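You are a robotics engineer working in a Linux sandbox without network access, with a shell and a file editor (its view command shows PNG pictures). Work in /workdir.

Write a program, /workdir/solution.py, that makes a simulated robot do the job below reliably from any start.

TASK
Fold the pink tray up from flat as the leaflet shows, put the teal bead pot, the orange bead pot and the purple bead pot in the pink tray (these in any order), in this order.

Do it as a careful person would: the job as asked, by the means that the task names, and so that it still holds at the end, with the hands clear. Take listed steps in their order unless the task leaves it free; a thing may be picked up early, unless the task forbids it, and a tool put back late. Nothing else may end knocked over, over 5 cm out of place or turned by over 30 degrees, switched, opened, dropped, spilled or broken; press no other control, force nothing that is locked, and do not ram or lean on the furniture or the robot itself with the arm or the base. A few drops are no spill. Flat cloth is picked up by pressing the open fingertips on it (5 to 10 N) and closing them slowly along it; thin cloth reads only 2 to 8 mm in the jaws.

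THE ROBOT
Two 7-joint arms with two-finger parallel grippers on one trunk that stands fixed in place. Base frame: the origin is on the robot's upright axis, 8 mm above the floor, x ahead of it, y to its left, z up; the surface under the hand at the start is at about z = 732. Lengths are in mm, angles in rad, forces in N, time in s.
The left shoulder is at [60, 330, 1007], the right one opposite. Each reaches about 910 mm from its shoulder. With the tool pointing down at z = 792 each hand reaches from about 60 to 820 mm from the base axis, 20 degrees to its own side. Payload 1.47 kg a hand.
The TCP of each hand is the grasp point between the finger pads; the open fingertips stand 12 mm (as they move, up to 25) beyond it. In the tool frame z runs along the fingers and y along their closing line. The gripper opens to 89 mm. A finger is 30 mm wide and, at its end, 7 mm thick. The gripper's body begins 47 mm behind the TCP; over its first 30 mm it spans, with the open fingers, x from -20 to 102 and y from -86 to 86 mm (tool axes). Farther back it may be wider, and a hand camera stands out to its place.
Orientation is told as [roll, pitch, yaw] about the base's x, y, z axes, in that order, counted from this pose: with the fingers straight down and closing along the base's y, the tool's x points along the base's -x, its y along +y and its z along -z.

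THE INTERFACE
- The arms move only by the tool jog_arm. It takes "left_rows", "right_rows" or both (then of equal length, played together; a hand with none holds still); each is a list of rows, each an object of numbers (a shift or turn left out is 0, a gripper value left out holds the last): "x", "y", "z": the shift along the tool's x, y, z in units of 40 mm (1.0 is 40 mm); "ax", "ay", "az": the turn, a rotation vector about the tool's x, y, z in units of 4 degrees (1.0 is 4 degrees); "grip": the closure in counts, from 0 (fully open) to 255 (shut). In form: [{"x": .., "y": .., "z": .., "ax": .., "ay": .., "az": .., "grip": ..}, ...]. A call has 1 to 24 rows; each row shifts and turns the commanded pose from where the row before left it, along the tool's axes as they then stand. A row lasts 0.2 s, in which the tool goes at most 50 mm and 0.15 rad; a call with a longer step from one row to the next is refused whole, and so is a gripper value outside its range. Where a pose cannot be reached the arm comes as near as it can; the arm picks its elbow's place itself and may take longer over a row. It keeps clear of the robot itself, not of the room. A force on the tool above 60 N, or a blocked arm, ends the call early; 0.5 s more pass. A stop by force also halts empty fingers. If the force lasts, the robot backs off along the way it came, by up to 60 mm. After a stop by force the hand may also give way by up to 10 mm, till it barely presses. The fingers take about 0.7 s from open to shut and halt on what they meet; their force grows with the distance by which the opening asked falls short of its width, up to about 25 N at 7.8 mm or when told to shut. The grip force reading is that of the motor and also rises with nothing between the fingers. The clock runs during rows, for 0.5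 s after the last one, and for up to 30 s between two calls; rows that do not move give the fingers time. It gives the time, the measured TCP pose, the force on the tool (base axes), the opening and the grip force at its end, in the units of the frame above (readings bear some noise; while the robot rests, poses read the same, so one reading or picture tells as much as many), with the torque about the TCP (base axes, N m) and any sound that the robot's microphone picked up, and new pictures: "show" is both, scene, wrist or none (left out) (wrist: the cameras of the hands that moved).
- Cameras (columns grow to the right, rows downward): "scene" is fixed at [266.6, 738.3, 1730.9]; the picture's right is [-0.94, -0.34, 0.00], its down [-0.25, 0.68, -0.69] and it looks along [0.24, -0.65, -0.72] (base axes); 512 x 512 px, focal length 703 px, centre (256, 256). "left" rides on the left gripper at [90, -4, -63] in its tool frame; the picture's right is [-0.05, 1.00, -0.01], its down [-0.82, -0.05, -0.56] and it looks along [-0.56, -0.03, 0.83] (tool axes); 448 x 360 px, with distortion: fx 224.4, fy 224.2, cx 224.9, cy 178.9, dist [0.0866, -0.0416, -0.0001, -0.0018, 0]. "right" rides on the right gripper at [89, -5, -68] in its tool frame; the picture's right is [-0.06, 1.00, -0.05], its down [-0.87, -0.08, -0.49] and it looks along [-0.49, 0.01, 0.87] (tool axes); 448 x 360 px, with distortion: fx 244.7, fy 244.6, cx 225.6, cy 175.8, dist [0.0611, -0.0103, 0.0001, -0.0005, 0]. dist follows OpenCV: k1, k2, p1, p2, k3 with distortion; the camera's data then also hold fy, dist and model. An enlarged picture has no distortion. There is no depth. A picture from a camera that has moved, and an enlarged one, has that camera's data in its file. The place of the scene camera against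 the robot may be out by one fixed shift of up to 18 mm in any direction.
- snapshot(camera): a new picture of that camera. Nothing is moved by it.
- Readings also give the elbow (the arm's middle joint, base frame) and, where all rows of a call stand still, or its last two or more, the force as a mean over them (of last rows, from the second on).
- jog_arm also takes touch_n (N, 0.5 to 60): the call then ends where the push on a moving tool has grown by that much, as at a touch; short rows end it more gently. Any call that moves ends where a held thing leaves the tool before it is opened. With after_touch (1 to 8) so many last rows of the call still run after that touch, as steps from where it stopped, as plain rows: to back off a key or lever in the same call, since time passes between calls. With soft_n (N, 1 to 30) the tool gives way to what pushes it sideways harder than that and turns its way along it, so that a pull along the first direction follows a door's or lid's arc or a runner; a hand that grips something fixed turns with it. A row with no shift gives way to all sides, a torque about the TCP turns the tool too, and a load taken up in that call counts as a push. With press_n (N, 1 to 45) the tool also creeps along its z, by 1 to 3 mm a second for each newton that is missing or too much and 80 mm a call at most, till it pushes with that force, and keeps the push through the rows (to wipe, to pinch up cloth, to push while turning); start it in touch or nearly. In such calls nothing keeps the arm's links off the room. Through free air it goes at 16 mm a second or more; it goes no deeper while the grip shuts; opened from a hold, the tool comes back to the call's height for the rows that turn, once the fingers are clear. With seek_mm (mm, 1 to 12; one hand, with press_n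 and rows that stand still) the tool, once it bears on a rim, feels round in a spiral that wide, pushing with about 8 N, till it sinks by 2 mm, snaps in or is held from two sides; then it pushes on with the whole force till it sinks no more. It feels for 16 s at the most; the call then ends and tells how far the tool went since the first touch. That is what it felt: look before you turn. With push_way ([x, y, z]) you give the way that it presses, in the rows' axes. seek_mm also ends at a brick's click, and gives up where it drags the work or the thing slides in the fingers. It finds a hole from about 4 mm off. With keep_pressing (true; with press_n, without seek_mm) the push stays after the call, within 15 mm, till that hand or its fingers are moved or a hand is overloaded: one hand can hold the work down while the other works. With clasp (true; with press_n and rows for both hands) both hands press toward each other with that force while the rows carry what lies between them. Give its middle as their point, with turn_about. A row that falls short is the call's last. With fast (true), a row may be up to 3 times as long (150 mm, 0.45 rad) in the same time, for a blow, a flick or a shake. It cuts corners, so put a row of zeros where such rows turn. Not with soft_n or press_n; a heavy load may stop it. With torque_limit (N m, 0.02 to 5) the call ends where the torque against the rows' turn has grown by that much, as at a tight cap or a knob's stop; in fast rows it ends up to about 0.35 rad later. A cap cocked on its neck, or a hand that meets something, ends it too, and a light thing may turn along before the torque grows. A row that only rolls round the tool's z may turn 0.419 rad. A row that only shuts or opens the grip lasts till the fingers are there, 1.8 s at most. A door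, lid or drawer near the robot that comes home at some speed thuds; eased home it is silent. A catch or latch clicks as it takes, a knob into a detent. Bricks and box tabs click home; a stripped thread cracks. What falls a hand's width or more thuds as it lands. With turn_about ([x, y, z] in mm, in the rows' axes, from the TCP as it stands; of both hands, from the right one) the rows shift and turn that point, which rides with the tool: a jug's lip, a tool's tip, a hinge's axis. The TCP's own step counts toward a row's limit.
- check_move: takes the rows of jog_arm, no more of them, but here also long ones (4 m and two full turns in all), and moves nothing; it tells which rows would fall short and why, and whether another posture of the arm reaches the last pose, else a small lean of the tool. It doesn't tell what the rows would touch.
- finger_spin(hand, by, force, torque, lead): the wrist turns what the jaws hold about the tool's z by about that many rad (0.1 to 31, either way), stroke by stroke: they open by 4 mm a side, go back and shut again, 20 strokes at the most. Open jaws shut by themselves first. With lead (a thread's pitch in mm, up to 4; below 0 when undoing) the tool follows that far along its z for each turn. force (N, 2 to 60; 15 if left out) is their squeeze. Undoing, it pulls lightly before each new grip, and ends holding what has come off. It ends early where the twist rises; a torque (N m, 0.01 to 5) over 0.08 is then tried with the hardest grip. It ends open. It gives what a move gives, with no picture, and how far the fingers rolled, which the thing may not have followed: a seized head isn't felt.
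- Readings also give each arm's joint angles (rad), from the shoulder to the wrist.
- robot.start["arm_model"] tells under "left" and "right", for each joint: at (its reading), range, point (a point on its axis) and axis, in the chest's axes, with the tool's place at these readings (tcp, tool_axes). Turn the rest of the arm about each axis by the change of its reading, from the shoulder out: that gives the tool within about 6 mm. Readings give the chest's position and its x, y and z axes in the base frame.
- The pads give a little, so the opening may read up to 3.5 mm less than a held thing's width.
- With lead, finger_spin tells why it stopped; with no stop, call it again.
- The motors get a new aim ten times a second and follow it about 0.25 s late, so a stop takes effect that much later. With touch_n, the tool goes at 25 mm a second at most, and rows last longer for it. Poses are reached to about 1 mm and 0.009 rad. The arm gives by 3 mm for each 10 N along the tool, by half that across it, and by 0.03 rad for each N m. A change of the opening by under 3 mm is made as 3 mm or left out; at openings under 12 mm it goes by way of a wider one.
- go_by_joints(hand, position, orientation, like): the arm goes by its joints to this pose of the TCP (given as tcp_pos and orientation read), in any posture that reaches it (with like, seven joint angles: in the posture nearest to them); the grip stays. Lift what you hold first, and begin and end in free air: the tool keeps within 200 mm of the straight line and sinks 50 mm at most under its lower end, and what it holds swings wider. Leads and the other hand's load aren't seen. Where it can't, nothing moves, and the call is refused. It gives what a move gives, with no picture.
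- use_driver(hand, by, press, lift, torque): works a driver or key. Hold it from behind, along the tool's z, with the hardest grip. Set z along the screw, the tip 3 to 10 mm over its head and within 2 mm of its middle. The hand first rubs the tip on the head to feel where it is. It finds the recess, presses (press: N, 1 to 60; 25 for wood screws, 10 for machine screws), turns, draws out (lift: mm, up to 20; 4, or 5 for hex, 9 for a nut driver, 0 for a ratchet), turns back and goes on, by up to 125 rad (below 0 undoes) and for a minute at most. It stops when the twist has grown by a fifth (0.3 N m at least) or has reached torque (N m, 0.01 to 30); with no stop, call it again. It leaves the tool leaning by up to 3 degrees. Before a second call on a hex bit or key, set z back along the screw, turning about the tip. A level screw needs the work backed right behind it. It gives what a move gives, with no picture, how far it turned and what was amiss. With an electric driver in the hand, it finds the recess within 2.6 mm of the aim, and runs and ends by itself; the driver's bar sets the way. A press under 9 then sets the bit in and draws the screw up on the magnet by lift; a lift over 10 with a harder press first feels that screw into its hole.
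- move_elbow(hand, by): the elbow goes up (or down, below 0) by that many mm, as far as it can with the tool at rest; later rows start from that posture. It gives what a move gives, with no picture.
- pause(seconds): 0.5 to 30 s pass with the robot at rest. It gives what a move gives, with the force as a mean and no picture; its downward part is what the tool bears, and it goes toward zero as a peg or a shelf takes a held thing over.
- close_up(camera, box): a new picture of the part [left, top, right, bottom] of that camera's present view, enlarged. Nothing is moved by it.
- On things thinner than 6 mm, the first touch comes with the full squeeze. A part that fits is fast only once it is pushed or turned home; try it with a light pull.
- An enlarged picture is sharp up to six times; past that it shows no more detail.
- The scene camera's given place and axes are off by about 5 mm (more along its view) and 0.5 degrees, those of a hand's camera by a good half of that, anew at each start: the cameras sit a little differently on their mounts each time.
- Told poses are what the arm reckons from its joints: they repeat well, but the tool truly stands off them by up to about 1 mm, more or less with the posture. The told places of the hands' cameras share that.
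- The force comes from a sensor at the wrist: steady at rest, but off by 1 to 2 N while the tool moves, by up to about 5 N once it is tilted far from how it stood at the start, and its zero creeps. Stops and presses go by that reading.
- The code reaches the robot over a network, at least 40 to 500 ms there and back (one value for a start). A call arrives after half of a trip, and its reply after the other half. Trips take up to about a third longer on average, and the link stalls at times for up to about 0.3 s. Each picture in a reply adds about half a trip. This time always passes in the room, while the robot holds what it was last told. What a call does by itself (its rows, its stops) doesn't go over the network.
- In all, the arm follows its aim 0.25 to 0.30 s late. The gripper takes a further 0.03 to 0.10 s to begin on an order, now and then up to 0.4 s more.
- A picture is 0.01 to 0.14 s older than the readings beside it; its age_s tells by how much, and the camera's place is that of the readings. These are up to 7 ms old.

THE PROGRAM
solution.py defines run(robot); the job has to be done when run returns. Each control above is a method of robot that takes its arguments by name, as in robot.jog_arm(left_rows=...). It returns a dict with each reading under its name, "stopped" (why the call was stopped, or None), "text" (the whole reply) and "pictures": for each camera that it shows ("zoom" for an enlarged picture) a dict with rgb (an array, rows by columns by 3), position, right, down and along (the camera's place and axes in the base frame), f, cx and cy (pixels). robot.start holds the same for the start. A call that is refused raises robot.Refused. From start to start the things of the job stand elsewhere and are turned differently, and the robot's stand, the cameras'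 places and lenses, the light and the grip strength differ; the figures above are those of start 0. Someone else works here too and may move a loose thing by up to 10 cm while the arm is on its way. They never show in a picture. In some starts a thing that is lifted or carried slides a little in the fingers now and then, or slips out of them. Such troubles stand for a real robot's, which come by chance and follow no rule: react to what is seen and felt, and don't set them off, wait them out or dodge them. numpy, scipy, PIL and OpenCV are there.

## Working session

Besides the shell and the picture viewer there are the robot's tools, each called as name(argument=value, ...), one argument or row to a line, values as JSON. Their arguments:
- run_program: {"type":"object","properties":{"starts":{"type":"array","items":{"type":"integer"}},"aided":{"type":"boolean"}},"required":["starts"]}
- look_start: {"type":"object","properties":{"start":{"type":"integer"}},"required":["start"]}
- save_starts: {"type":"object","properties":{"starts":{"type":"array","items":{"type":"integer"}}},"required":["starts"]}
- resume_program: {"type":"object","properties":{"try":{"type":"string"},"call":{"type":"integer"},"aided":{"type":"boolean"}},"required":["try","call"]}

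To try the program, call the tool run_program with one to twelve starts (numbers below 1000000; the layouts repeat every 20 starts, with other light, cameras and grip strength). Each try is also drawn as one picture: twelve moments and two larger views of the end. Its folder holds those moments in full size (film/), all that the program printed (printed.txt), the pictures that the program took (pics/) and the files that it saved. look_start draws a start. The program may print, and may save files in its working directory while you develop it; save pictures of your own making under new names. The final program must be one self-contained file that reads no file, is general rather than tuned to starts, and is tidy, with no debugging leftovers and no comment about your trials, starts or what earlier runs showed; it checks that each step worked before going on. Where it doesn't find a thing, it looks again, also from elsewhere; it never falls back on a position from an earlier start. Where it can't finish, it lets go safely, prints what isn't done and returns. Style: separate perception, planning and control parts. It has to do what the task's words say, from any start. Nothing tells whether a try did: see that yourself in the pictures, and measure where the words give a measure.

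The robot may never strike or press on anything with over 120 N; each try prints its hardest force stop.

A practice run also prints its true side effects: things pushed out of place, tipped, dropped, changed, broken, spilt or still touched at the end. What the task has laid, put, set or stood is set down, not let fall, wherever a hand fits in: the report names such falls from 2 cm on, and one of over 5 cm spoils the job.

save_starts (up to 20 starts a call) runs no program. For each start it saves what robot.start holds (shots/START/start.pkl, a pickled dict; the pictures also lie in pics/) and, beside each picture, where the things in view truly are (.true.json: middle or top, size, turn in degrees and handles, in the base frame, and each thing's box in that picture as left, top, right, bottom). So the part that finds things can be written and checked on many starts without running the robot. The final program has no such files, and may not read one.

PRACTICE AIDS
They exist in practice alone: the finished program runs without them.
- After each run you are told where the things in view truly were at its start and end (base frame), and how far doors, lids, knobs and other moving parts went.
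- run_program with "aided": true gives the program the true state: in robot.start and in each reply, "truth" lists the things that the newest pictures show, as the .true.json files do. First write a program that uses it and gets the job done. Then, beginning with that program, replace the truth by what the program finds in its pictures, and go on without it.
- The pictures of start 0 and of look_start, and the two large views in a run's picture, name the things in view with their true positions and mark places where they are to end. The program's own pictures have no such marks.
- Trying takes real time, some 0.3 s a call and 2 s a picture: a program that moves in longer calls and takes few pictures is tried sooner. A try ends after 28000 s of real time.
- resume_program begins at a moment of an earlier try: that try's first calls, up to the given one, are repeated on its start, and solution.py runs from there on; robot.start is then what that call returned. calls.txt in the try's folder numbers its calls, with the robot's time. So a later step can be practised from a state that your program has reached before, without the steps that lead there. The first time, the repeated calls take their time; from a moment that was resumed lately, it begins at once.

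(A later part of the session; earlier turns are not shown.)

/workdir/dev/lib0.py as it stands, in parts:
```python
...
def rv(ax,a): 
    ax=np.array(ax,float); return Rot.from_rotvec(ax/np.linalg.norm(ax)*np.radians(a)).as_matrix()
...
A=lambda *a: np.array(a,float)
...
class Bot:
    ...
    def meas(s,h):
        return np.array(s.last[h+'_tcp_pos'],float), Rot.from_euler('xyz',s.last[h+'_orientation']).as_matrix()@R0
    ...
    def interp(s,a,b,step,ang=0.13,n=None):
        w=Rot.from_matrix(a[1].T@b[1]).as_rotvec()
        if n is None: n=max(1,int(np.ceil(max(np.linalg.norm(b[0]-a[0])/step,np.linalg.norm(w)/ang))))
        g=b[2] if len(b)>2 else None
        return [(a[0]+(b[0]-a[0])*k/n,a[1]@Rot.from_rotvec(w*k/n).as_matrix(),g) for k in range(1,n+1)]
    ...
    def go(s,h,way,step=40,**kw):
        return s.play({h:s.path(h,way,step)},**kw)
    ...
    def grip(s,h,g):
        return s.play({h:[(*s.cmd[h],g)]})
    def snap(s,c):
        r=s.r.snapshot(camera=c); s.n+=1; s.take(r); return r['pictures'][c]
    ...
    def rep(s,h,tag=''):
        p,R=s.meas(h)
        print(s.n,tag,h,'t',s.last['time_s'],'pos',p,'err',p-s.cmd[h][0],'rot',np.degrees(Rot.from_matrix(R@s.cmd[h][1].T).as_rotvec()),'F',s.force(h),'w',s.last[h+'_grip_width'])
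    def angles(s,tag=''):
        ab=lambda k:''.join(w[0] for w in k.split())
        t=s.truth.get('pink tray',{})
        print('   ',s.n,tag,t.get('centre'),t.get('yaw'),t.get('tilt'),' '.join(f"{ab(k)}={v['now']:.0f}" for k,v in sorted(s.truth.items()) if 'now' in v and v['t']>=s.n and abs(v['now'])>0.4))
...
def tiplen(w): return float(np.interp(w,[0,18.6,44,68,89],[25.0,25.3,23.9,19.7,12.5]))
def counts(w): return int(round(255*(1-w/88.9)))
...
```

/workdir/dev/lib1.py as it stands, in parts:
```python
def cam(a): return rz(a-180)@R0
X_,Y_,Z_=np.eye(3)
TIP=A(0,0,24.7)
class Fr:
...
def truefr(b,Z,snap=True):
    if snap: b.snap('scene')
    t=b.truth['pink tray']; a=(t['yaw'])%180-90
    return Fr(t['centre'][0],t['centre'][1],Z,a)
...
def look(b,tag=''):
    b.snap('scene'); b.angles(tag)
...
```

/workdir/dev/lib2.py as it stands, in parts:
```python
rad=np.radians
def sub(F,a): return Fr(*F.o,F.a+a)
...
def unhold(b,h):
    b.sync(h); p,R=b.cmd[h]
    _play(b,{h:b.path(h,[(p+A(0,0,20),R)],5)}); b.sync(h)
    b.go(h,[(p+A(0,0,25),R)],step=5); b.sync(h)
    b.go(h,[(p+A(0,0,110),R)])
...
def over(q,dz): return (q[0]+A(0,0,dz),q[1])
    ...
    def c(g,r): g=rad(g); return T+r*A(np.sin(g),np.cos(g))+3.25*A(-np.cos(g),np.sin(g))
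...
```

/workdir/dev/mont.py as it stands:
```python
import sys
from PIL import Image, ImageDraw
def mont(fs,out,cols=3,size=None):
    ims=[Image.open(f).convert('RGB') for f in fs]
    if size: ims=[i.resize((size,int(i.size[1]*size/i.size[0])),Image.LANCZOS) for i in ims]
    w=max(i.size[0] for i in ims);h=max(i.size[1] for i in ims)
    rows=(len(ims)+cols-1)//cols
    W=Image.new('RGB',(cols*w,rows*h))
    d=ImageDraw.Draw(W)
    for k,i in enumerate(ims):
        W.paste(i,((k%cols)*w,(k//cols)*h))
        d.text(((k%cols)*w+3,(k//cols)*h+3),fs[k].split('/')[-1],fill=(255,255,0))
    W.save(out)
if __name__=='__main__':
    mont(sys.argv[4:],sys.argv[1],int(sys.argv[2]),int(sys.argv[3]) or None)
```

```bash
cd /workdir && for f in e12 e13 e14 e18 e19 e20; do echo "#### $f"; cat dev/$f.py; done; cat dev/last.sh; ls tries 2>/dev/null | tail -5
```

```text
#### e12
def run(robot):
    b=Bot(robot); b.scene=robot.start['pictures']['scene']
    Z=742; F=truefr(b,Z,False); print(F.o,F.a)
    b.joints('left',*F((70,170,110),cam(-90))[:2])
    b.joints('right',*F((-70,-170,110),cam(90))[:2])
    both(b,[F((70,170,60),cam(-90),g=255),F((70,170,6),cam(-90))],[F((-70,-170,60),cam(90),g=255),F((-70,-170,6),cam(90))],step=15)
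    zl=touch(b,'left')-Z-1; zr=touch(b,'right')-Z-1; print(zl,zr)
    Fs=[F,Fr(470,175,Z,12),Fr(445,200,Z,0)]
    for G in Fs:
        both(b,[G((63,164,zl),cam(-90))],[G((-63,-164,zr),cam(90))],step=8); b.rep('left'); b.rep('right'); look(b)
    both(b,[G((68,169,zl),cam(-90)),G((68,169,100),cam(-90))],[G((-68,-169,zr),cam(90)),G((-68,-169,100),cam(90))])
    F=truefr(b,Z); print(F.o,F.a)
    RH=rv(Y_,15)@cam(90); lh=A(0,0,24.7)
    b.joints('left',*F((82,0,60),RH)[:2])
    b.joints('right',*F((-126,0,60),cam(0))[:2])
    both(b,[F((82,0,9),RH)],[F((-126,0,6),cam(0))],step=20)
    touch(b,'left'); hold(b,'left',20); b.rep('left')
    z=touch(b,'right')-Z; print('z',z); look(b,'held')
    print(' '*2500)
#### e13
def run(robot):
    b=Bot(robot); b.scene=robot.start['pictures']['scene']
    Z=742; F=truefr(b,Z,False); L=163; f2=A(15,27,23.0); f1=A(15,-27,23.0)
    RH=rv(Y_,15)@cam(90)
    b.joints('left',*F((80,0,60),RH)[:2])
    b.joints('right',*F((-127,0,60),cam(0))[:2])
    both(b,[F((80,0,9),RH)],[F((-127,0,6),cam(0),g=counts(50))],step=20)
    touch(b,'left'); hold(b,'left',4); b.rep('left')
    touch(b,'right'); z=tipof(b,'right',f1)[2]-Z; print('z',z)
    O=lambda rho,psi,phi: rv(Y_,-phi)@rz(psi)@rv(X_,rho)@cam(0)
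    def a1(h,adv,rho,psi): return F((-104.5+adv,27,z+h),O(rho,psi,0),f1)
    def a2(h,adv,rho,psi,phi,d=5): return F((58.5-np.sqrt(L*L-h*h)+adv,-27,z+h),O(rho,psi,phi),f2-A(0,0,d))
    b.go('right',[a1(-.7,-4,-.5,-2.5),a1(-.7,3.5,-.5,-2.5)],step=2); b.rep('right'); b.rep('left'); b.snap('right'); b.angles()
    for seq in ([a1(.3,4,.5,-2.5),a1(2,4.5,2,-2.5),a1(4,5,4,-2.5),a1(6,5,6,-2.5),a1(8,5,7,-2.5),a1(8,5,7,0),a1(8,5,7,2.5)],
                [a2(12,8,7,2.5,8),a2(17,8,6,2.5,16),a2(22,8,4,2.5,24),a2(27,8,2,2.5,32),a2(34,8,0,2.5,35),a2(42,8,0,0,35)]):
        b.play({'right':seq}); b.rep('right'); b.rep('left'); b.snap('right'); b.angles()
    hold(b,'left',15); b.rep('left')
    S=lambda a:L*np.sin(np.radians(a))
    for a,d,phi in ((25,8,42),(35,14,45),(48,18,42),(58,18,42),(70,18,42)):
        b.go('right',[a2(S(a),6,0,0,phi,d)],step=12); b.rep('right',a); b.rep('left'); look(b)
    b.go('right',[a2(S(55),6,0,0,42,18),a2(S(35),6,0,0,42,14),a2(S(28),-30,0,0,42,14)],step=12); look(b,'free')
    robot.pause(seconds=10); b.n+=1
    look(b,'free10')
    print(' '*2500)
#### e14
def main(robot):
    b=Bot(robot); b.scene=robot.start['pictures']['scene']
    Z=742; F=Fr(453.5,199,Z,1)
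    rad=np.radians
    def G(be,lean,d=22,g=None):
        hinge=A(58.5-117*np.cos(rad(be)),-50,0.75+117*np.sin(rad(be)))
        return F(hinge,rv(Y_,lean)@cam(90),TIP+A(0,0,d),g)
    p,R=b.cmd['right']
    b.go('right',[(p+A(-25,-60,10),R),G(31,-40,70,counts(40))]); b.rep('right')
    b.go('right',[G(31,-40)],step=15); b.grip('right',255); b.rep('right','grip'); look(b)
    p,R=b.cmd['left']; b.go('left',[(p+A(0,0,12),R)],step=4); b.sync('left'); b.go('left',[(p+A(-20,100,100),cam(90)),(A(430,480,950),cam(90))]); b.rep('right')
    b.go('right',[G(20,-27),G(10,-14),G(0,0)],step=10); b.rep('right',90); print(b.last['right_torque']); look(b)
    cur=0
    for top,back in ((20,-30),(40,-20),(55,-10)):
        b.go('right',[G(0,a) for a in np.linspace(cur,top,8)]); b.rep('right',90+top); print(b.last['right_torque']); look(b)
        b.go('right',[G(0,a) for a in np.linspace(top,back,8)]); b.grip('right',counts(40)); look(b,'open'); b.grip('right',255); cur=back
#### e18
def main(robot):
    b=Bot(robot); b.scene=robot.start['pictures']['scene']
    Z=742; F=Fr(453.5,199,Z,1)
    def G(lean,d=22,g=None): return F((-58.5,-50,.75),rv(Y_,lean)@cam(90),TIP+A(0,0,d),g)
    b.grip('right',255)
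    b.go('right',[G(a) for a in np.linspace(-20,40,8)]); robot.pause(seconds=30); b.n+=1; look(b)
    b.go('right',[G(a) for a in np.linspace(40,-12,8)]); b.grip('right',counts(30)); b.go('right',[G(-12,110)]); b.go('right',[(A(400,0,900),cam(90))]); F=truefr(b,Z); b.angles('held30')
    def H(lean,d=22,g=None): return F((58.5,0,.75),rv(Y_,-lean)@cam(90),TIP+A(0,0,d),g)
    b.go('left',[F((100,0,130),cam(90),g=counts(40)),H(-33,80),H(-33,50)]); b.go('left',[H(-33)],step=10); b.rep('left'); b.grip('left',255); b.rep('left'); look(b)
    b.go('left',[H(a) for a in np.linspace(-33,48,12)]); b.rep('left'); print(b.last['left_joint angles']); look(b)
    b.go('left',[H(a) for a in np.linspace(48,-14,9)]); b.grip('left',counts(30)); b.go('left',[H(-14,100),F((40,160,120),cam(90),g=255)]); F=truefr(b,Z); b.angles('free')
    hold_base(b,'right',F,0,y=55,w=30); F=truefr(b,Z); b.angles()
    ear(b,'left',F,1,1); ear(b,'left',F,-1,1)
    b.zoom_at(F.o,200)
#### e19
def main(robot):
    b=Bot(robot); b.scene=b.snap('scene')
    Z=742; F=truefr(b,Z,False)
    def H(lean,d=22,g=None): return F((58.5,0,.75),rv(Y_,-lean)@cam(90),TIP+A(0,0,d),g)
    b.grip('left',counts(30)); b.go('left',[H(-14,100),F((40,160,120),cam(90),g=255)]); F=truefr(b,Z); b.angles('free')
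    b.joints('left',*F((60,130,100),cam(90))[:2])
    hold_base(b,'right',F,0,y=55,w=30); F=truefr(b,Z); b.angles()
    ear(b,'left',F,1,1); ear(b,'left',F,-1,1)
    b.zoom_at(F.o,200)
    unhold(b,'right'); b.go('right',[F((0,-130,100),cam(-90),g=255)])
    hold_base(b,'left',F,0,y=50,w=30); F=truefr(b,Z); b.angles()
    ear(b,'right',F,1,-1); ear(b,'right',F,-1,-1)
    b.zoom_at(F.o,200)
#### e20
def main(robot):
    b=Bot(robot); b.scene=b.snap('scene')
    Z=742; F=truefr(b,Z,False)
    b.cmd['left']=b.meas('left')
    peel_end(b,'right','left',F,Z); roll(b,'right',F,Z)
#!/bin/bash
cd /workdir; date; d=$(ls -d runs/* | tail -1); echo $d; grep -v '^####' $d/printed.txt | grep -v '^ *$' | sed 's/rot \[[^]]*\]//' | cut -c1-${1:-200}
```

View /workdir/start0/pics/000_scene.png

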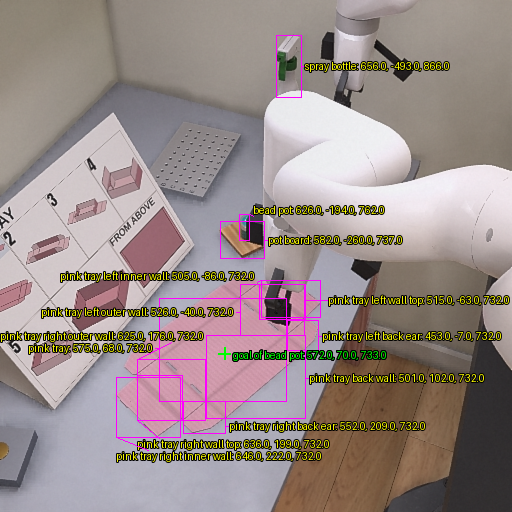

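```bash
cd /workdir && dev/last.sh 250; ls runs/032*/ runs/032*/pics | head -80; cat runs/032*/calls.txt | tail -50
```

```text
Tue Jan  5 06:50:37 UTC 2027
runs/032_start4
2 light left t 269.5 pos [457.3 253.2 771.3] err [-0.7  0.2  0.6]  F [ 0.3 -0.2  4.1] w 30.0
z 0.05705742146074044
7  right t 282.2 pos [461.1  -8.8 765.3] err [ 0.44 -4.16  0.71]  F [ 0.  -7.3  3.8] w 50.5
    8  [458.0, 201.0, 743.0] -89.0 0 bw=69 fw=71 lbe=84 lfe=85 rbe=82 rfe=85
9  right t 285.5 pos [465.   -3.2 769.3] err [ 0.31 -2.79 -0.3 ]  F [ 0.4 -4.9  0.5] w 50.5
    10  [457.0, 207.0, 743.0] -89.0 0 bw=69 fw=71 lbe=84 lfe=84 rbe=82 rfe=84 riw=2 row=3 rwt=2
11  right t 288.4 pos [460.8   4.5 792.2] err [-0.59  0.56  0.05]  F [ 0.  -1.1 -0.3] w 50.2
    12  [457.0, 210.0, 743.0] -89.0 0 bw=69 fw=71 lbe=84 lfe=84 rbe=82 rfe=84 riw=9 row=15 rwt=10
14 up right t 294.5 pos [458.9  93.8 834.2] err [-0.92 -0.22  0.14]  F [-0.4 -0.9  0.5] w 50.2
    15  [457.0, 210.0, 743.0] -89.0 0 bw=69 fw=71 lbe=84 lfe=84 rbe=87 rfe=87 riw=4 row=84 rwt=5
    18 free [457.0, 210.0, 743.0] -89.0 0 bw=69 fw=71 lbe=84 lfe=84 rbe=82 rfe=85 riw=1 rwt=1
22 up right t 309.2 pos [459.1  89.3 842.4] err [-0.01  0.28  0.06]  F [-0.2 -0.9  0. ] w 36.1
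    23  [457.0, 210.0, 743.0] -89.0 0 bw=69 fw=71 lbe=84 lfe=84 rbe=92 rfe=92 riw=5 row=91 rwt=6
24 60 right t 312.4 pos [458.6 119.2 832.2] err [ 0.02 -0.04  0.54]  F [-0.8 -0.8  1.4] w 36.1
    25  [457.0, 210.0, 743.0] -89.0 0 bw=69 fw=71 lbe=84 lfe=84 rbe=132 rfe=135 riw=12 row=107 rwt=13
27 90 right t 315.5 pos [458.7 126.6 818.9] err [0.23 0.59 2.31]  F [-0.1 -0.5  3. ] w 36.1
    28  [457.0, 210.0, 743.0] -89.0 0 bw=64 fw=66 lbe=84 lfe=84 rbe=148 rfe=151 riw=8 row=122 rwt=11
30 135 right t 319.6 pos [459.3 128.  796.4] err [0.86 0.78 4.07]  F [ 0.2 -0.8  4. ] w 30.4
    31  [457.0, 210.0, 743.0] -89.0 0 bw=45 fw=46 lbe=84 lfe=84 rbe=157 rfe=158 riw=2 row=140 rwt=2
33 165 right t 323.1 pos [458.7 121.8 782.9] err [0.14 1.18 3.52]  F [-1.1 -1.4  6.8] w 16.7
    34  [457.0, 210.0, 743.0] -89.0 0 bw=43 fw=44 lbe=84 lfe=84 rbe=158 rfe=159 riw=2 row=142 rwt=2
37 shut right t 327.3 pos [458.3 115.7 777.3] err [-0.33 -0.76  0.2 ]  F [ 0.1 -1.4  1.3] w 0.0
    38  [457.0, 210.0, 743.0] -89.0 0 bw=47 fw=48 lbe=84 lfe=84 rbe=149 rfe=150 riw=2 row=132 rwt=2
    42 free [457.0, 210.0, 743.0] -89.0 0 bw=59 fw=62 lbe=84 lfe=84 rbe=92 rfe=93 riw=2 row=82 rwt=2
runs/032_start4/:
calls.txt
film
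film.png
pics
printed.txt
solution.py

runs/032_start4/pics:
159_zoom.json
159_zoom.png
160_scene.json
160_scene.png
162_scene.json
162_scene.png
167_scene.json
167_scene.png
169_scene.json
169_scene.png
171_scene.json
171_scene.png
174_scene.json
174_scene.png
175_right.json
175_right.png
177_scene.json
177_scene.png
178_scene.json
178_scene.png
182_scene.json
182_scene.png
184_scene.json
184_scene.png
185_right.json
185_right.png
187_scene.json
187_scene.png
188_right.json
188_right.png
190_scene.json
190_scene.png
191_right.json
191_right.png
193_scene.json
193_scene.png
194_right.json
194_right.png
197_scene.json
197_scene.png
198_right.json
198_right.png
201_scene.json
201_scene.png
202_right.json
202_right.png
114 255.7 s jog_arm
115 260.8 s jog_arm
116 261.1 s snapshot
117 261.8 s snapshot
118 265.4 s jog_arm
119 265.9 s snapshot
120 266.4 s close_up
121 267.1 s snapshot
122 269.5 s jog_arm
123 269.9 s snapshot
124 275.6 s go_by_joints
125 277.7 s jog_arm
126 279.8 s jog_arm
127 282.2 s jog_arm
128 282.8 s snapshot
129 285.5 s jog_arm
130 285.9 s snapshot
131 288.4 s jog_arm
132 288.9 s snapshot
133 291.3 s jog_arm
134 294.5 s jog_arm
135 295.0 s snapshot
136 295.6 s snapshot
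137 299.9 s jog_arm
138 300.3 s snapshot
139 301.0 s snapshot
140 304.0 s go_by_joints
141 306.0 s jog_arm
142 309.2 s jog_arm
143 309.6 s snapshot
144 312.4 s jog_arm
145 312.9 s snapshot
146 313.5 s snapshot
147 315.5 s jog_arm
148 316.0 s snapshot
149 316.6 s snapshot
150 319.6 s jog_arm
151 320.1 s snapshot
152 320.8 s snapshot
153 323.1 s jog_arm
154 323.6 s snapshot
155 324.3 s snapshot
156 326.1 s jog_arm
157 327.3 s jog_arm
158 327.8 s snapshot
159 328.5 s snapshot
160 330.2 s jog_arm
161 331.9 s jog_arm
162 332.5 s snapshot
163 333.1 s snapshot
```

```bash
cd /workdir && P=runs/032_start4/pics && python dev/mont.py dev/m.png 3 520 $P/159_zoom.png $P/175_right.png $P/185_right.png $P/188_right.png $P/191_right.png $P/202_right.png; python - <<'E'
import json,glob
d=json.load(open('/workdir/shots/4/pics/000_scene.true.json')) if glob.glob('/workdir/shots/4/pics/000_scene.true.json') else None
print(glob.glob('/workdir/shots/4/*'),glob.glob('/workdir/shots/4/pics/*'))
print(json.dumps(d)[:5000])
E
```

```text
['/workdir/shots/4/start.pkl', '/workdir/shots/4/pics'] ['/workdir/shots/4/pics/000_scene.png', '/workdir/shots/4/pics/000_left.json', '/workdir/shots/4/pics/000_left.png', '/workdir/shots/4/pics/000_scene.json', '/workdir/shots/4/pics/000_scene.true.json', '/workdir/shots/4/pics/000_right.true.json', '/workdir/shots/4/pics/000_right.png', '/workdir/shots/4/pics/000_left.true.json', '/workdir/shots/4/pics/000_right.json']
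{"time_s": 0.0, "things": [{"name": "pink tray", "centre": [485.0, 154.0, 743.0], "size": [191.0, 117.0, 2.0], "yaw": -90.0, "tilt": 0, "foot_top_z": [742.0, 744.0], "box": [158, 257, 253, 350]}, {"name": "bead pot", "centre": [376.0, -142.0, 773.0], "size": [44.0, 44.0, 37.0], "yaw": -54.0, "tilt": 0, "foot_top_z": [754.0, 791.0], "box": [287, 181, 309, 207]}, {"name": "pink tray inside", "top": [489.0, 154.0, 744.0], "size": [152.0, 91.0], "yaw": -90.0}, {"name": "bead pot", "centre": [452.0, -140.0, 773.0], "size": [44.0, 44.0, 37.0], "yaw": -89.0, "tilt": 0, "foot_top_z": [754.0, 791.0], "box": [251, 176, 272, 202]}, {"name": "bead pot", "centre": [544.0, -145.0, 773.0], "size": [44.0, 44.0, 37.0], "yaw": -119.0, "tilt": 0, "foot_top_z": [754.0, 791.0], "box": [213, 190, 227, 194]}, {"name": "pot board", "centre": [456.0, -133.0, 748.0], "size": [84.0, 257.0, 12.0], "yaw": -90.0, "tilt": 0, "foot_top_z": [742.0, 754.0], "box": [196, 181, 321, 223]}, {"name": "pink tray front wall", "centre": [403.0, 154.0, 743.0], "moves": "turns", "axis": [0.0, 1.0, 0.0], "pivot": [426.0, 154.0, 743.0], "now": -0.0, "shut_open": [90.0, 0.0], "box": [226, 268, 276, 355]}, {"name": "pink tray left front ear", "centre": [404.0, 273.0, 743.0], "handles": [[408.0, 294.0, 743.0]], "moves": "turns", "axis": [1.0, 0.0, 0.0], "pivot": [402.0, 247.0, 743.0], "now": -0.0, "shut_open": [90.0, 0.0], "box": [219, 349, 253, 381]}, {"name": "pink tray left outer wall", "centre": [484.0, 273.0, 743.0], "moves": "turns", "axis": [1.0, 0.0, 0.0], "pivot": [484.0, 250.0, 743.0], "now": 0.0, "shut_open": [90.0, 0.0], "box": [148, 337, 226, 375]}, {"name": "pink tray right front ear", "centre": [405.0, 35.0, 743.0], "handles": [[409.0, 14.0, 743.0]], "moves": "turns", "axis": [-1.0, 0.0, 0.0], "pivot": [403.0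, 61.0, 743.0], "now": -0.0, "shut_open": [90.0, 0.0], "box": [253, 248, 277, 271]}, {"name": "pink tray back wall", "centre": [566.0, 154.0, 743.0], "moves": "turns", "axis": [0.0, -1.0, 0.0], "pivot": [543.0, 154.0, 743.0], "now": -0.0, "shut_open": [90.0, 0.0], "box": [133, 253, 193, 336]}, {"name": "pink tray right outer wall", "centre": [485.0, 35.0, 743.0], "moves": "turns", "axis": [-1.0, 0.0, 0.0], "pivot": [485.0, 58.0, 743.0], "now": 0.0, "shut_open": [90.0, 0.0], "box": [193, 240, 258, 267]}, {"name": "pink tray left wall top", "centre": [484.0, 298.0, 743.0], "moves": "turns", "axis": [1.0, 0.0, 0.0], "pivot": [484.0, 296.0, 743.0], "now": -0.0, "shut_open": [90.0, 0.0], "box": [149, 360, 217, 376]}, {"name": "pink tray right wall top", "centre": [485.0, 10.0, 743.0], "moves": "turns", "axis": [-1.0, 0.0, 0.0], "pivot": [485.0, 12.0, 743.0], "now": -0.0, "shut_open": [90.0, 0.0], "box": [202, 239, 257, 250]}, {"name": "pink tray left inner wall", "centre": [484.0, 323.0, 743.0], "handles": [[484.0, 338.0, 743.0]], "moves": "turns", "axis": [1.0, 0.0, 0.0], "pivot": [484.0, 301.0, 743.0], "now": -0.0, "shut_open": [90.0, 0.0], "box": [140, 363, 216, 402]}, {"name": "pink tray left back ear", "centre": [564.0, 273.0, 743.0], "handles": [[560.0, 294.0, 743.0]], "moves": "turns", "axis": [1.0, 0.0, 0.0], "pivot": [566.0, 248.0, 743.0], "now": 0.0, "shut_open": [90.0, 0.0], "box": [128, 331, 158, 363]}]}
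```

View /workdir/dev/m.png

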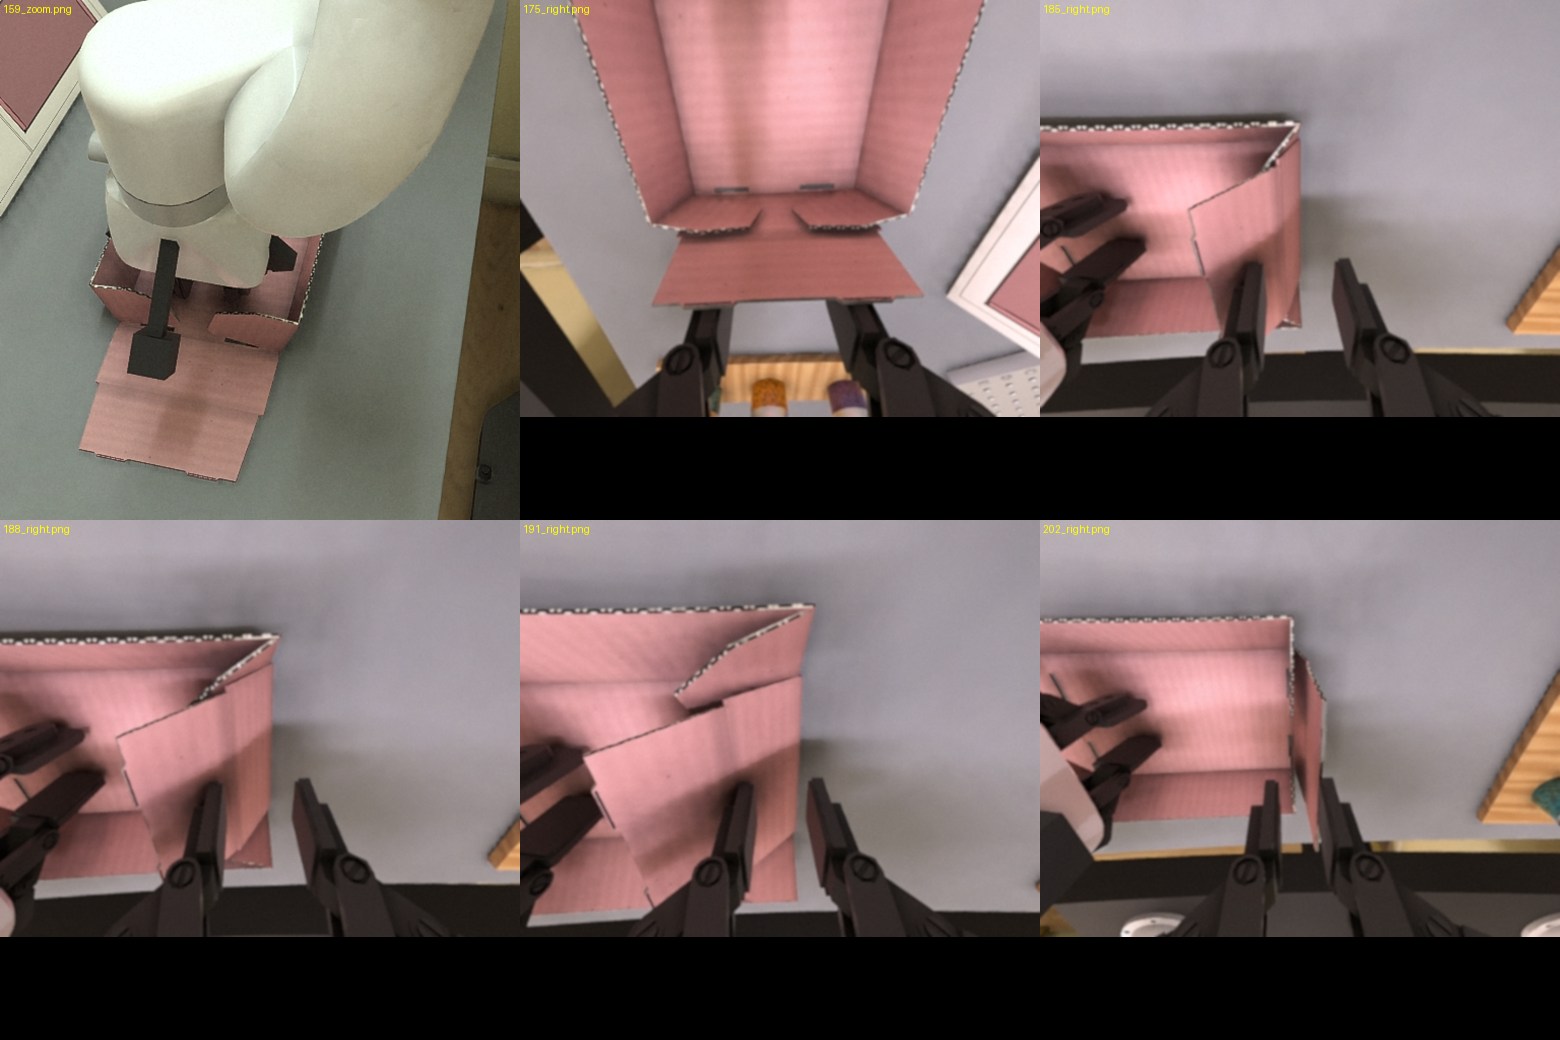

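```bash
cd /workdir && cat > dev/lib3.py <<'E'
def u_(t): return A(-np.cos(rad(t)),np.sin(rad(t)))
def n_(t): return A(-np.sin(rad(t)),-np.cos(rad(t)))
def flap(al,be,r): return A(-96,.75)+46*u_(al)+5*u_((al+be)/2)+r*u_(be)+.75*n_(be)
def crease(b,h,F,top=220):
    sg=1 if h=='left' else -1
    E=sub(F,-90*sg); R=cam(90*sg)
    def at(c,w): return E((c[0]+w/2,0,c[1]),R,A(0,0,tiplen(w)),counts(w))
    b.joints(h,*at((-196,120),70)[:2])
    b.go(h,[at((-196,120),70)]*3+[at((-196,52),70)],step=25)
    b.go(h,[at((-165,52),60),at((-140,66),40),at((-120,78),20),at((-101,85),12)],step=10); b.rep(h,'up'); look(b); b.snap(h)
    for bs in ((100,110,120,130),(140,150,160,170,180)):
        b.go(h,[at(flap(86,be,33),12) for be in bs],step=6); b.rep(h,bs[-1]); look(b); b.snap(h)
    b.go(h,[at(flap(88,be,27)+A(6,0),12) for be in np.arange(190,top+1,10)],step=6); b.rep(h,top); look(b); b.snap(h)
    b.go(h,[at(flap(86,180,33),12),at(flap(80,150,33),12),at(flap(65,120,38),12),at(flap(60,110,70),12)],step=10); look(b,'free'); b.snap(h)
def roll(b,h,F):
    sg=1 if h=='left' else -1
    E=sub(F,-90*sg); R=cam(90*sg)
    def at(c,w): return E((c[0]-w/2,0,c[1]),R,A(0,0,tiplen(w)),counts(w))
    w=40; t=A(6,0)
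    b.go(h,[at((-145,110),w),at((-145,72),w)],step=20)
    b.go(h,[at(flap(al,be,37)-t,w) for al,be in ((52,105),(65,122),(78,140),(86,160))],step=8); b.rep(h,160); look(b); b.snap(h)
    b.go(h,[at(flap(88,180,37)-t,w)],step=6); b.rep(h,180); look(b)
    for bs in ((195,210),(220,230,240,250)):
        P=[flap(90,be,np.interp(be,[180,250],[31,35])) for be in bs]
        b.go(h,[at(c,c[0]+(104 if be<200 else 98)) for c,be in zip(P,bs)],step=4); b.rep(h,bs[-1]); look(b); b.snap(h)
    b.go(h,[at((-90.3,12),6.5)[:2]+(255,)],step=2); b.grip(h,255); b.rep(h,'shut'); print(b.last['text'][-400:]); look(b); b.snap(h)
    b.grip(h,counts(20)); b.go(h,[over(b.cmd[h],90)]); look(b,'free'); b.snap(h)
E
cat > dev/e21.py <<'E'
def main(robot):
    b=Bot(robot); b.scene=b.snap('scene')
    Z=742; F=truefr(b,Z,False)
    b.cmd['left']=b.meas('left')
    crease(b,'right',F); roll(b,'right',F)
E
cat dev/lib0.py dev/lib1.py dev/lib2.py dev/lib3.py dev/e21.py > solution.py
```

```text
(no output)
```

resume_program(
  try="032_start4",
  call=138,
  aided=true,
)

```text
start 4: the program ran to its end; ended at 318 s after 10 calls; force stops 0; side effects: gift tray is still touched; gift tray right inner is still touched; picture: runs/033_start4/film.png
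truly, at the start (base frame, mm): pink tray middle [485.0, 154.0, 743.0], turned -90.0 degrees; bead pot middle [376.0, -142.0, 773.0], turned -54.0 degrees; pink tray inside top [489.0, 154.0, 744.0], turned -90.0 degrees; bead pot middle [452.0, -140.0, 773.0], turned -89.0 degrees; bead pot middle [544.0, -145.0, 773.0], turned -119.0 degrees; pot board middle [456.0, -133.0, 748.0], turned -90.0 degrees; pink tray front wall middle [403.0, 154.0, 743.0], turned to -0.0 degrees (shut 90.0, open 0.0); pink tray left front ear middle [404.0, 273.0, 743.0], turned to -0.0 degrees (shut 90.0, open 0.0); pink tray left outer wall middle [484.0, 273.0, 743.0], turned to 0.0 degrees (shut 90.0, open 0.0); pink tray right front ear middle [405.0, 35.0, 743.0], turned to -0.0 degrees (shut 90.0, open 0.0); pink tray back wall middle [566.0, 154.0, 743.0], turned to -0.0 degrees (shut 90.0, open 0.0); pink tray right outer wall middle [485.0, 35.0, 743.0], turned to 0.0 degrees (shut 90.0, open 0.0); pink tray left wall top middle [484.0, 298.0, 743.0], turned to -0.0 degrees (shut 90.0, open 0.0); pink tray right wall top middle [485.0, 10.0, 743.0], turned to -0.0 degrees (shut 90.0, open 0.0); pink tray left inner wall middle [484.0, 323.0, 743.0], turned to -0.0 degrees (shut 90.0, open 0.0); pink tray left back ear middle [564.0, 273.0, 743.0], turned to 0.0 degrees (shut 90.0, open 0.0)
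truly, at the end (base frame, mm): pink tray middle [457.0, 210.0, 743.0], turned -89.0 degrees; pink tray inside top [461.0, 210.0, 744.0], turned -89.0 degrees; bead pot middle [452.0, -140.0, 773.0], turned -89.0 degrees; pink tray right inner wall middle [458.0, 154.0, 805.0], turned to 2.4 degrees (shut 90.0, open 0.0); pink tray right wall top middle [459.0, 138.0, 786.0], turned to 7.6 degrees (shut 90.0, open 0.0); pink tray left back ear middle [500.0, 307.0, 773.0], turned to 84.3 degrees (shut 90.0, open 0.0); pink tray left front ear middle [412.0, 305.0, 773.0], turned to 84.5 degrees (shut 90.0, open 0.0); pink tray right outer wall middle [459.0, 126.0, 764.0], turned to 119.3 degrees (shut 90.0, open 0.0); pink tray left outer wall middle [455.0, 329.0, 743.0], turned to 0.0 degrees (shut 90.0, open 0.0); pink tray back wall middle [525.0, 211.0, 764.0], turned to 65.7 degrees (shut 90.0, open 0.0); pink tray front wall middle [390.0, 209.0, 765.0], turned to 66.9 degrees (shut 90.0, open 0.0); pink tray right front ear middle [404.0, 137.0, 769.0], turned to 147.5 degrees (shut 90.0, open 0.0); pink tray right back ear middle [513.0, 139.0, 769.0], turned to 145.2 degrees (shut 90.0, open 0.0); pink tray left wall top middle [454.0, 354.0, 743.0], turned to -0.0 degrees (shut 90.0, open 0.0); pink tray left inner wall middle [454.0, 379.0, 743.0], turned to -0.0 degrees (shut 90.0, open 0.0); gift tray leaflet middle [730.0, 208.0, 875.0], turned -94.0 degrees
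truly, parts that move: pink tray front wall turns from 90 (shut) to 0 (open) degrees: -0 at the start, -0 to 70.8 on the way, 66.9 at the end; pink tray left front ear turns from 90 (shut) to 0 (open) degrees: -0 at the start, -0 to 84.7 on the way, 84.5 at the end; pink tray left outer wall turns from 90 (shut) to 0 (open) degrees: 0 at the start, 0 to 0.1 on the way, 0 at the end; pink tray right front ear turns from 90 (shut) to 0 (open) degrees: -0 at the start, -0 to 149.1 on the way, 147.5 at the end; pink tray back wall turns from 90 (shut) to 0 (open) degrees: -0 at the start, -0 to 68.9 on the way, 65.7 at the end; pink tray right outer wall turns from 90 (shut) to 0 (open) degrees: 0 at the start, 0 to 119.3 on the way, 119.3 at the end; pink tray left wall top turns from 90 (shut) to 0 (open) degrees: -0 at the start, -0 to -0 on the way, -0 at the end; pink tray right wall top turns from 90 (shut) to 0 (open) degrees: -0 at the start, -0 to 10.4 on the way, 7.6 at the end
```

```bash
cd /workdir && dev/last.sh 200; d=$(ls -d runs/* | tail -1); python dev/mont.py dev/m.png 4 400 $d/pics/*_right.png
```

```text
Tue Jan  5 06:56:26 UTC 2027
runs/033_start4
4 up right t 309.8 pos [458.6 114.8 852.4] err [-0.06 -0.21  0.21]  F [ 0.1 -0.8  0.3] w 12.5
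    5  [457.0, 210.0, 743.0] -89.0 0 bw=69 fw=71 lbe=84 lfe=84 rbe=87 rfe=87 riw=4 row=84 rwt=4
7 130 right t 313.6 pos [457.9 139.1 844.8] err [-0.34  0.12  0.45]  F [-0.3 -1.   1.5] w 12.5
    8  [457.0, 210.0, 743.0] -89.0 0 bw=69 fw=71 lbe=84 lfe=84 rbe=107 rfe=108 riw=9 row=96 rwt=10
10 SHORT right t 317.9 pos [457.9 160.6 830.3] err [-0.09  7.39 12.06]  F [-1.7  3.9 14.1] w 14.4
r_force: 4.5
right_joint angles: [0.845, 0.679, 0.054, 1.484, -0.033, 0.965, 0.883]
right_elbow: [207.0, -159.9, 1202.0]
right joints allow a turn about the tool's z of: [2.618, -4.363]
chest position: [-0.5, -0.1, 1006.9]
chest axes: [[1.0, 0.0, 0.0007], [0.0, 1.0, 0.0001], [-0.0007, -0.0001, 1.0]]
```

View /workdir/dev/m.png

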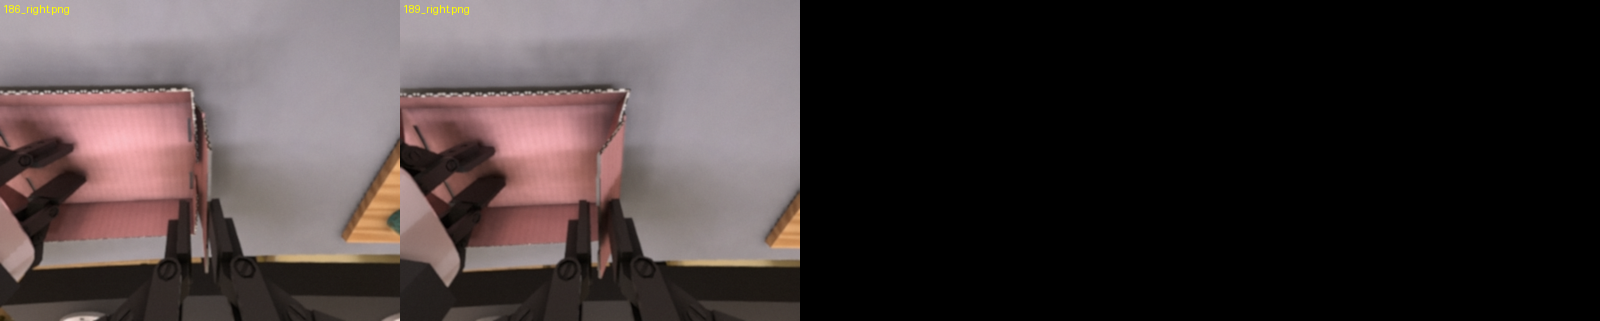

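```bash
cd /workdir && grep SHORT runs/033*/printed.txt; ls runs/033*/film; python dev/mont.py dev/m.png 2 700 $(ls runs/033*/film/*.png | tail -2)
```

```text
10 SHORT right t 317.9 pos [457.9 160.6 830.3] err [-0.09  7.39 12.06] rot [ 0.92 -0.27  0.41] F [-1.7  3.9 14.1] w 14.4
00_266s.png
01_282s.png
02_282s.png
03_300s.png
04_300s.png
05_300s.png
06_301s.png
07_301s.png
08_310s.png
09_314s.png
10_314s.png
11_318s.png
```

View /workdir/dev/m.png

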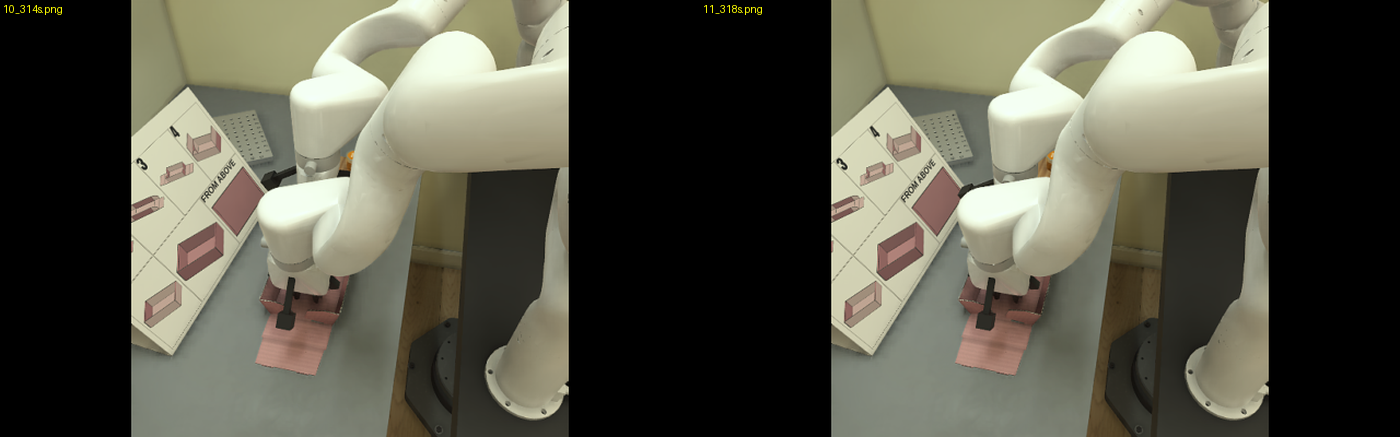

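```bash
cd /workdir && cat >> dev/lib3.py <<'E'
def wallpose(F,h,sx,th,d=20,g=None,y=58):
    sg=1 if h=='left' else -1
    return F((sx*58.5,sg*y,.75),rv(Y_,sx*(90-th))@rv(X_,-10*sg)@cam(90*sg),TIP+A(0,0,d),g)
def hold_wall(b,h,F,sx,th=87):
    b.go(h,[wallpose(F,h,sx,80,110,counts(36))]); b.go(h,[wallpose(F,h,sx,76)],step=20); b.grip(h,255)
    b.go(h,[wallpose(F,h,sx,th)]); b.rep(h,'wall'); look(b)
def roll(b,h,F):
    sg=1 if h=='left' else -1
    E=sub(F,-90*sg); R=cam(90*sg)
    def at(c,w): return E((c[0]-w/2,0,c[1]),R,A(0,0,tiplen(w)),counts(w))
    w=40; t=A(6,0)
    b.joints(h,*at((-195,120),w)[:2])
    b.go(h,[at((-195,120),w),at((-195,45),w)],step=25)
    b.go(h,[at((-165,52),w),at((-135,70),w),at((-104,82),w)],step=10); b.rep(h,'up'); look(b)
    for bs in ((105,120,135),(150,165,180)):
        b.go(h,[at(flap(92,be,36)-t,w) for be in bs],step=6); b.rep(h,bs[-1]); look(b); b.snap(h)
    for bs in ((195,210),(220,230,240,250)):
        P=[flap(90,be,np.interp(be,[180,250],[31,35])) for be in bs]
        b.go(h,[at(c,c[0]+(104 if be<200 else 98)) for c,be in zip(P,bs)],step=4); b.rep(h,bs[-1]); look(b); b.snap(h)
    b.go(h,[at((-90.3,12),6.5)[:2]+(255,)],step=2); b.grip(h,255); b.rep(h,'shut'); look(b); b.snap(h)
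    b.grip(h,counts(20)); b.go(h,[over(b.cmd[h],90)]); look(b,'free'); b.snap(h)
E
cat > dev/e22.py <<'E'
def main(robot):
    b=Bot(robot); b.scene=b.snap('scene')
    Z=742; F=truefr(b,Z,False)
    unhold(b,'left'); hold_wall(b,'left',F,-1); F=truefr(b,Z,False)
    roll(b,'right',F)
E
cat dev/lib0.py dev/lib1.py dev/lib2.py dev/lib3.py dev/e22.py > solution.py
```

```text
(no output)
```

resume_program(
  try="032_start4",
  call=138,
  aided=true,
)

```text
start 4: the program ran to its end; ended at 332 s after 20 calls; force stops 0; side effects: gift tray front is still touched; gift tray right side is still touched; gift tray right inner is still touched; picture: runs/034_start4/film.png
truly, at the start (base frame, mm): pink tray middle [485.0, 154.0, 743.0], turned -90.0 degrees; bead pot middle [376.0, -142.0, 773.0], turned -54.0 degrees; pink tray inside top [489.0, 154.0, 744.0], turned -90.0 degrees; bead pot middle [452.0, -140.0, 773.0], turned -89.0 degrees; bead pot middle [544.0, -145.0, 773.0], turned -119.0 degrees; pot board middle [456.0, -133.0, 748.0], turned -90.0 degrees; pink tray front wall middle [403.0, 154.0, 743.0], turned to -0.0 degrees (shut 90.0, open 0.0); pink tray left front ear middle [404.0, 273.0, 743.0], turned to -0.0 degrees (shut 90.0, open 0.0); pink tray left outer wall middle [484.0, 273.0, 743.0], turned to 0.0 degrees (shut 90.0, open 0.0); pink tray right front ear middle [405.0, 35.0, 743.0], turned to -0.0 degrees (shut 90.0, open 0.0); pink tray back wall middle [566.0, 154.0, 743.0], turned to -0.0 degrees (shut 90.0, open 0.0); pink tray right outer wall middle [485.0, 35.0, 743.0], turned to 0.0 degrees (shut 90.0, open 0.0); pink tray left wall top middle [484.0, 298.0, 743.0], turned to -0.0 degrees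 (shut 90.0, open 0.0); pink tray right wall top middle [485.0, 10.0, 743.0], turned to -0.0 degrees (shut 90.0, open 0.0); pink tray left inner wall middle [484.0, 323.0, 743.0], turned to -0.0 degrees (shut 90.0, open 0.0); pink tray left back ear middle [564.0, 273.0, 743.0], turned to 0.0 degrees (shut 90.0, open 0.0)
truly, at the end (base frame, mm): pink tray middle [457.0, 210.0, 743.0], turned -89.0 degrees; bead pot middle [376.0, -142.0, 773.0], turned -54.0 degrees; pink tray inside top [461.0, 210.0, 744.0], turned -89.0 degrees; bead pot middle [452.0, -140.0, 773.0], turned -89.0 degrees; pink tray right inner wall middle [458.0, 139.0, 791.0], turned to 88.3 degrees (shut 90.0, open 0.0); pink tray right wall top middle [459.0, 116.0, 792.0], turned to 7.4 degrees (shut 90.0, open 0.0); pink tray left front ear middle [421.0, 305.0, 766.0], turned to 84.4 degrees (shut 90.0, open 0.0); pink tray right outer wall middle [459.0, 115.0, 767.0], turned to 91.3 degrees (shut 90.0, open 0.0); pink tray right front ear middle [423.0, 123.0, 766.0], turned to 106.3 degrees (shut 90.0, open 0.0); pink tray right back ear middle [500.0, 119.0, 772.0], turned to 92.4 degrees (shut 90.0, open 0.0); pink tray front wall middle [397.0, 209.0, 766.0], turned to 86.6 degrees (shut 90.0, open 0.0); pink tray left outer wall middle [455.0, 329.0, 743.0], turned to 0.2 degrees (shut 90.0, open 0.0); pink tray left back ear middle [497.0, 307.0, 772.0], turned to 84.2 degrees (shut 90.0, open 0.0); pink tray left wall top middle [454.0, 354.0, 744.0], turned to -0.0 degrees (shut 90.0, open 0.0); pink tray back wall middle [523.0, 211.0, 765.0], turned to 71.2 degrees (shut 90.0, open 0.0); pink tray left inner wall middle [454.0, 379.0, 744.0], turned to -0.0 degrees (shut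 90.0, open 0.0)
truly, parts that move: pink tray front wall turns from 90 (shut) to 0 (open) degrees: -0 at the start, -0 to 86.9 on the way, 86.6 at the end; pink tray left front ear turns from 90 (shut) to 0 (open) degrees: -0 at the start, -0 to 84.5 on the way, 84.4 at the end; pink tray left outer wall turns from 90 (shut) to 0 (open) degrees: 0 at the start, 0 to 0.2 on the way, 0.2 at the end; pink tray right front ear turns from 90 (shut) to 0 (open) degrees: -0 at the start, -0 to 106.3 on the way, 106.3 at the end; pink tray back wall turns from 90 (shut) to 0 (open) degrees: -0 at the start, -0 to 71.2 on the way, 71.2 at the end; pink tray right outer wall turns from 90 (shut) to 0 (open) degrees: 0 at the start, 0 to 91.3 on the way, 91.3 at the end; pink tray left wall top turns from 90 (shut) to 0 (open) degrees: -0 at the start, -0 to -0 on the way, -0 at the end; pink tray right wall top turns from 90 (shut) to 0 (open) degrees: -0 at the start, -0 to 25.7 on the way, 7.4 at the end
```

```bash
cd /workdir && dev/last.sh 200; d=$(ls -d runs/* | tail -1); python dev/mont.py dev/m.png 4 400 $d/pics/*_right.png
```

```text
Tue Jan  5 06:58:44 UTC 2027
runs/034_start4
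stopped 2 stopped in row 4 (left hand): the held thing left the tool; the commanded pose is now the measured one
8 wall left t 312.7 pos [394.9 274.9 786.6] err [-0.16  0.21 -0.11]  F [-0.3 -1.3  1.1] w 1.9
    9  [457.0, 210.0, 744.0] -89.0 0 bw=69 fw=87 lbe=84 lfe=84 rbe=82 riw=1 row=42 rwt=1
12 up right t 321.5 pos [458.6  85.9 848.2] err [-0.56 -0.12  0.08]  F [-0.2 -0.7 -0.5] w 39.9
    13  [457.0, 210.0, 744.0] -89.0 0 fw=87 lbe=84 lfe=84 rbe=90 rfe=90 riw=4 row=90 rwt=5
14 135 right t 324.5 pos [459.4 116.7 843.5] err [0.77 0.16 0.09]  F [ 0.  -1.5  1. ] w 39.9
    15  [457.0, 211.0, 743.0] -89.0 0 fw=87 lbe=84 lfe=84 rbe=94 rfe=91 riw=18 row=91 rwt=26
17 180 right t 328.1 pos [458.3 131.2 819.4] err [-0.11  1.99  2.33]  F [-0.1 -0.9  3.8] w 40.7
    18  [457.0, 210.0, 743.0] -89.0 0 bw=70 fw=87 lbe=84 lfe=84 rbe=89 rfe=90 riw=78 row=89 rwt=10
20 SHORT right t 331.7 pos [458.4 132.7 813. ] err [-0.    3.17 13.06]  F [-5.6 -5.7 20. ] w 37.6
er_force: 7.9
right_joint angles: [0.826, 0.641, 0.042, 1.599, -0.03, 0.899, 0.859]
right_elbow: [206.0, -169.0, 1210.7]
right joints allow a turn about the tool's z of: [2.618, -4.363]
chest position: [-0.5, -0.3, 1006.9]
chest axes: [[1.0, 0.0, 0.0004], [0.0, 1.0, 0.0002], [-0.0004, -0.0002, 1.0]]
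```

View /workdir/dev/m.png

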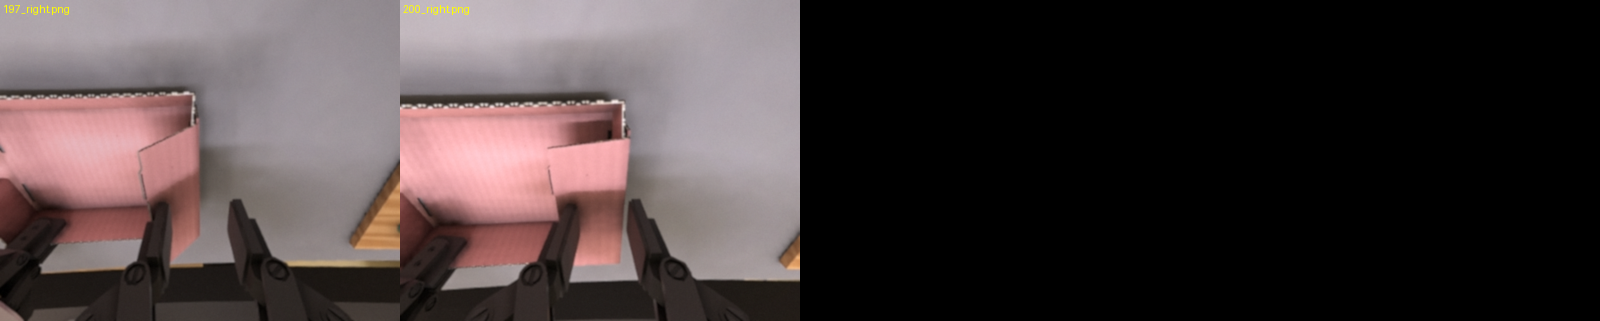

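```bash
cd /workdir && cat > dev/e23.py <<'E'
def main(robot):
    b=Bot(robot); b.scene=b.snap('scene')
    Z=742; F=Fr(453.5,199,Z,1)
    def G(lean,d=22,g=None): return F((-58.5,-50,.75),rv(Y_,lean)@cam(90),TIP+A(0,0,d),g)
    b.angles('start'); b.rep('right'); cur=-20
    for top,T in ((48,1),(48,30),(48,60),(48,90),(53,30)):
        b.grip('right',255)
        b.go('right',[G(a) for a in np.linspace(cur,top,8)]); b.rep('right'); print(b.last['right_torque']); look(b)
        for k in range(int(np.ceil(T/30))): r=robot.pause(seconds=min(T,30)); b.n+=1; print(r['right_torque'],r['right_ft_force'])
        cur=-10
        b.go('right',[G(a) for a in np.linspace(top,cur,8)]); b.grip('right',counts(36)); look(b,f'after {top} {T}')
    for k in range(3):
        robot.pause(seconds=30); b.n+=1; look(b,'rest')
E
cat dev/lib0.py dev/lib1.py dev/lib2.py dev/lib3.py dev/e23.py > solution.py
```

```text
(no output)
```

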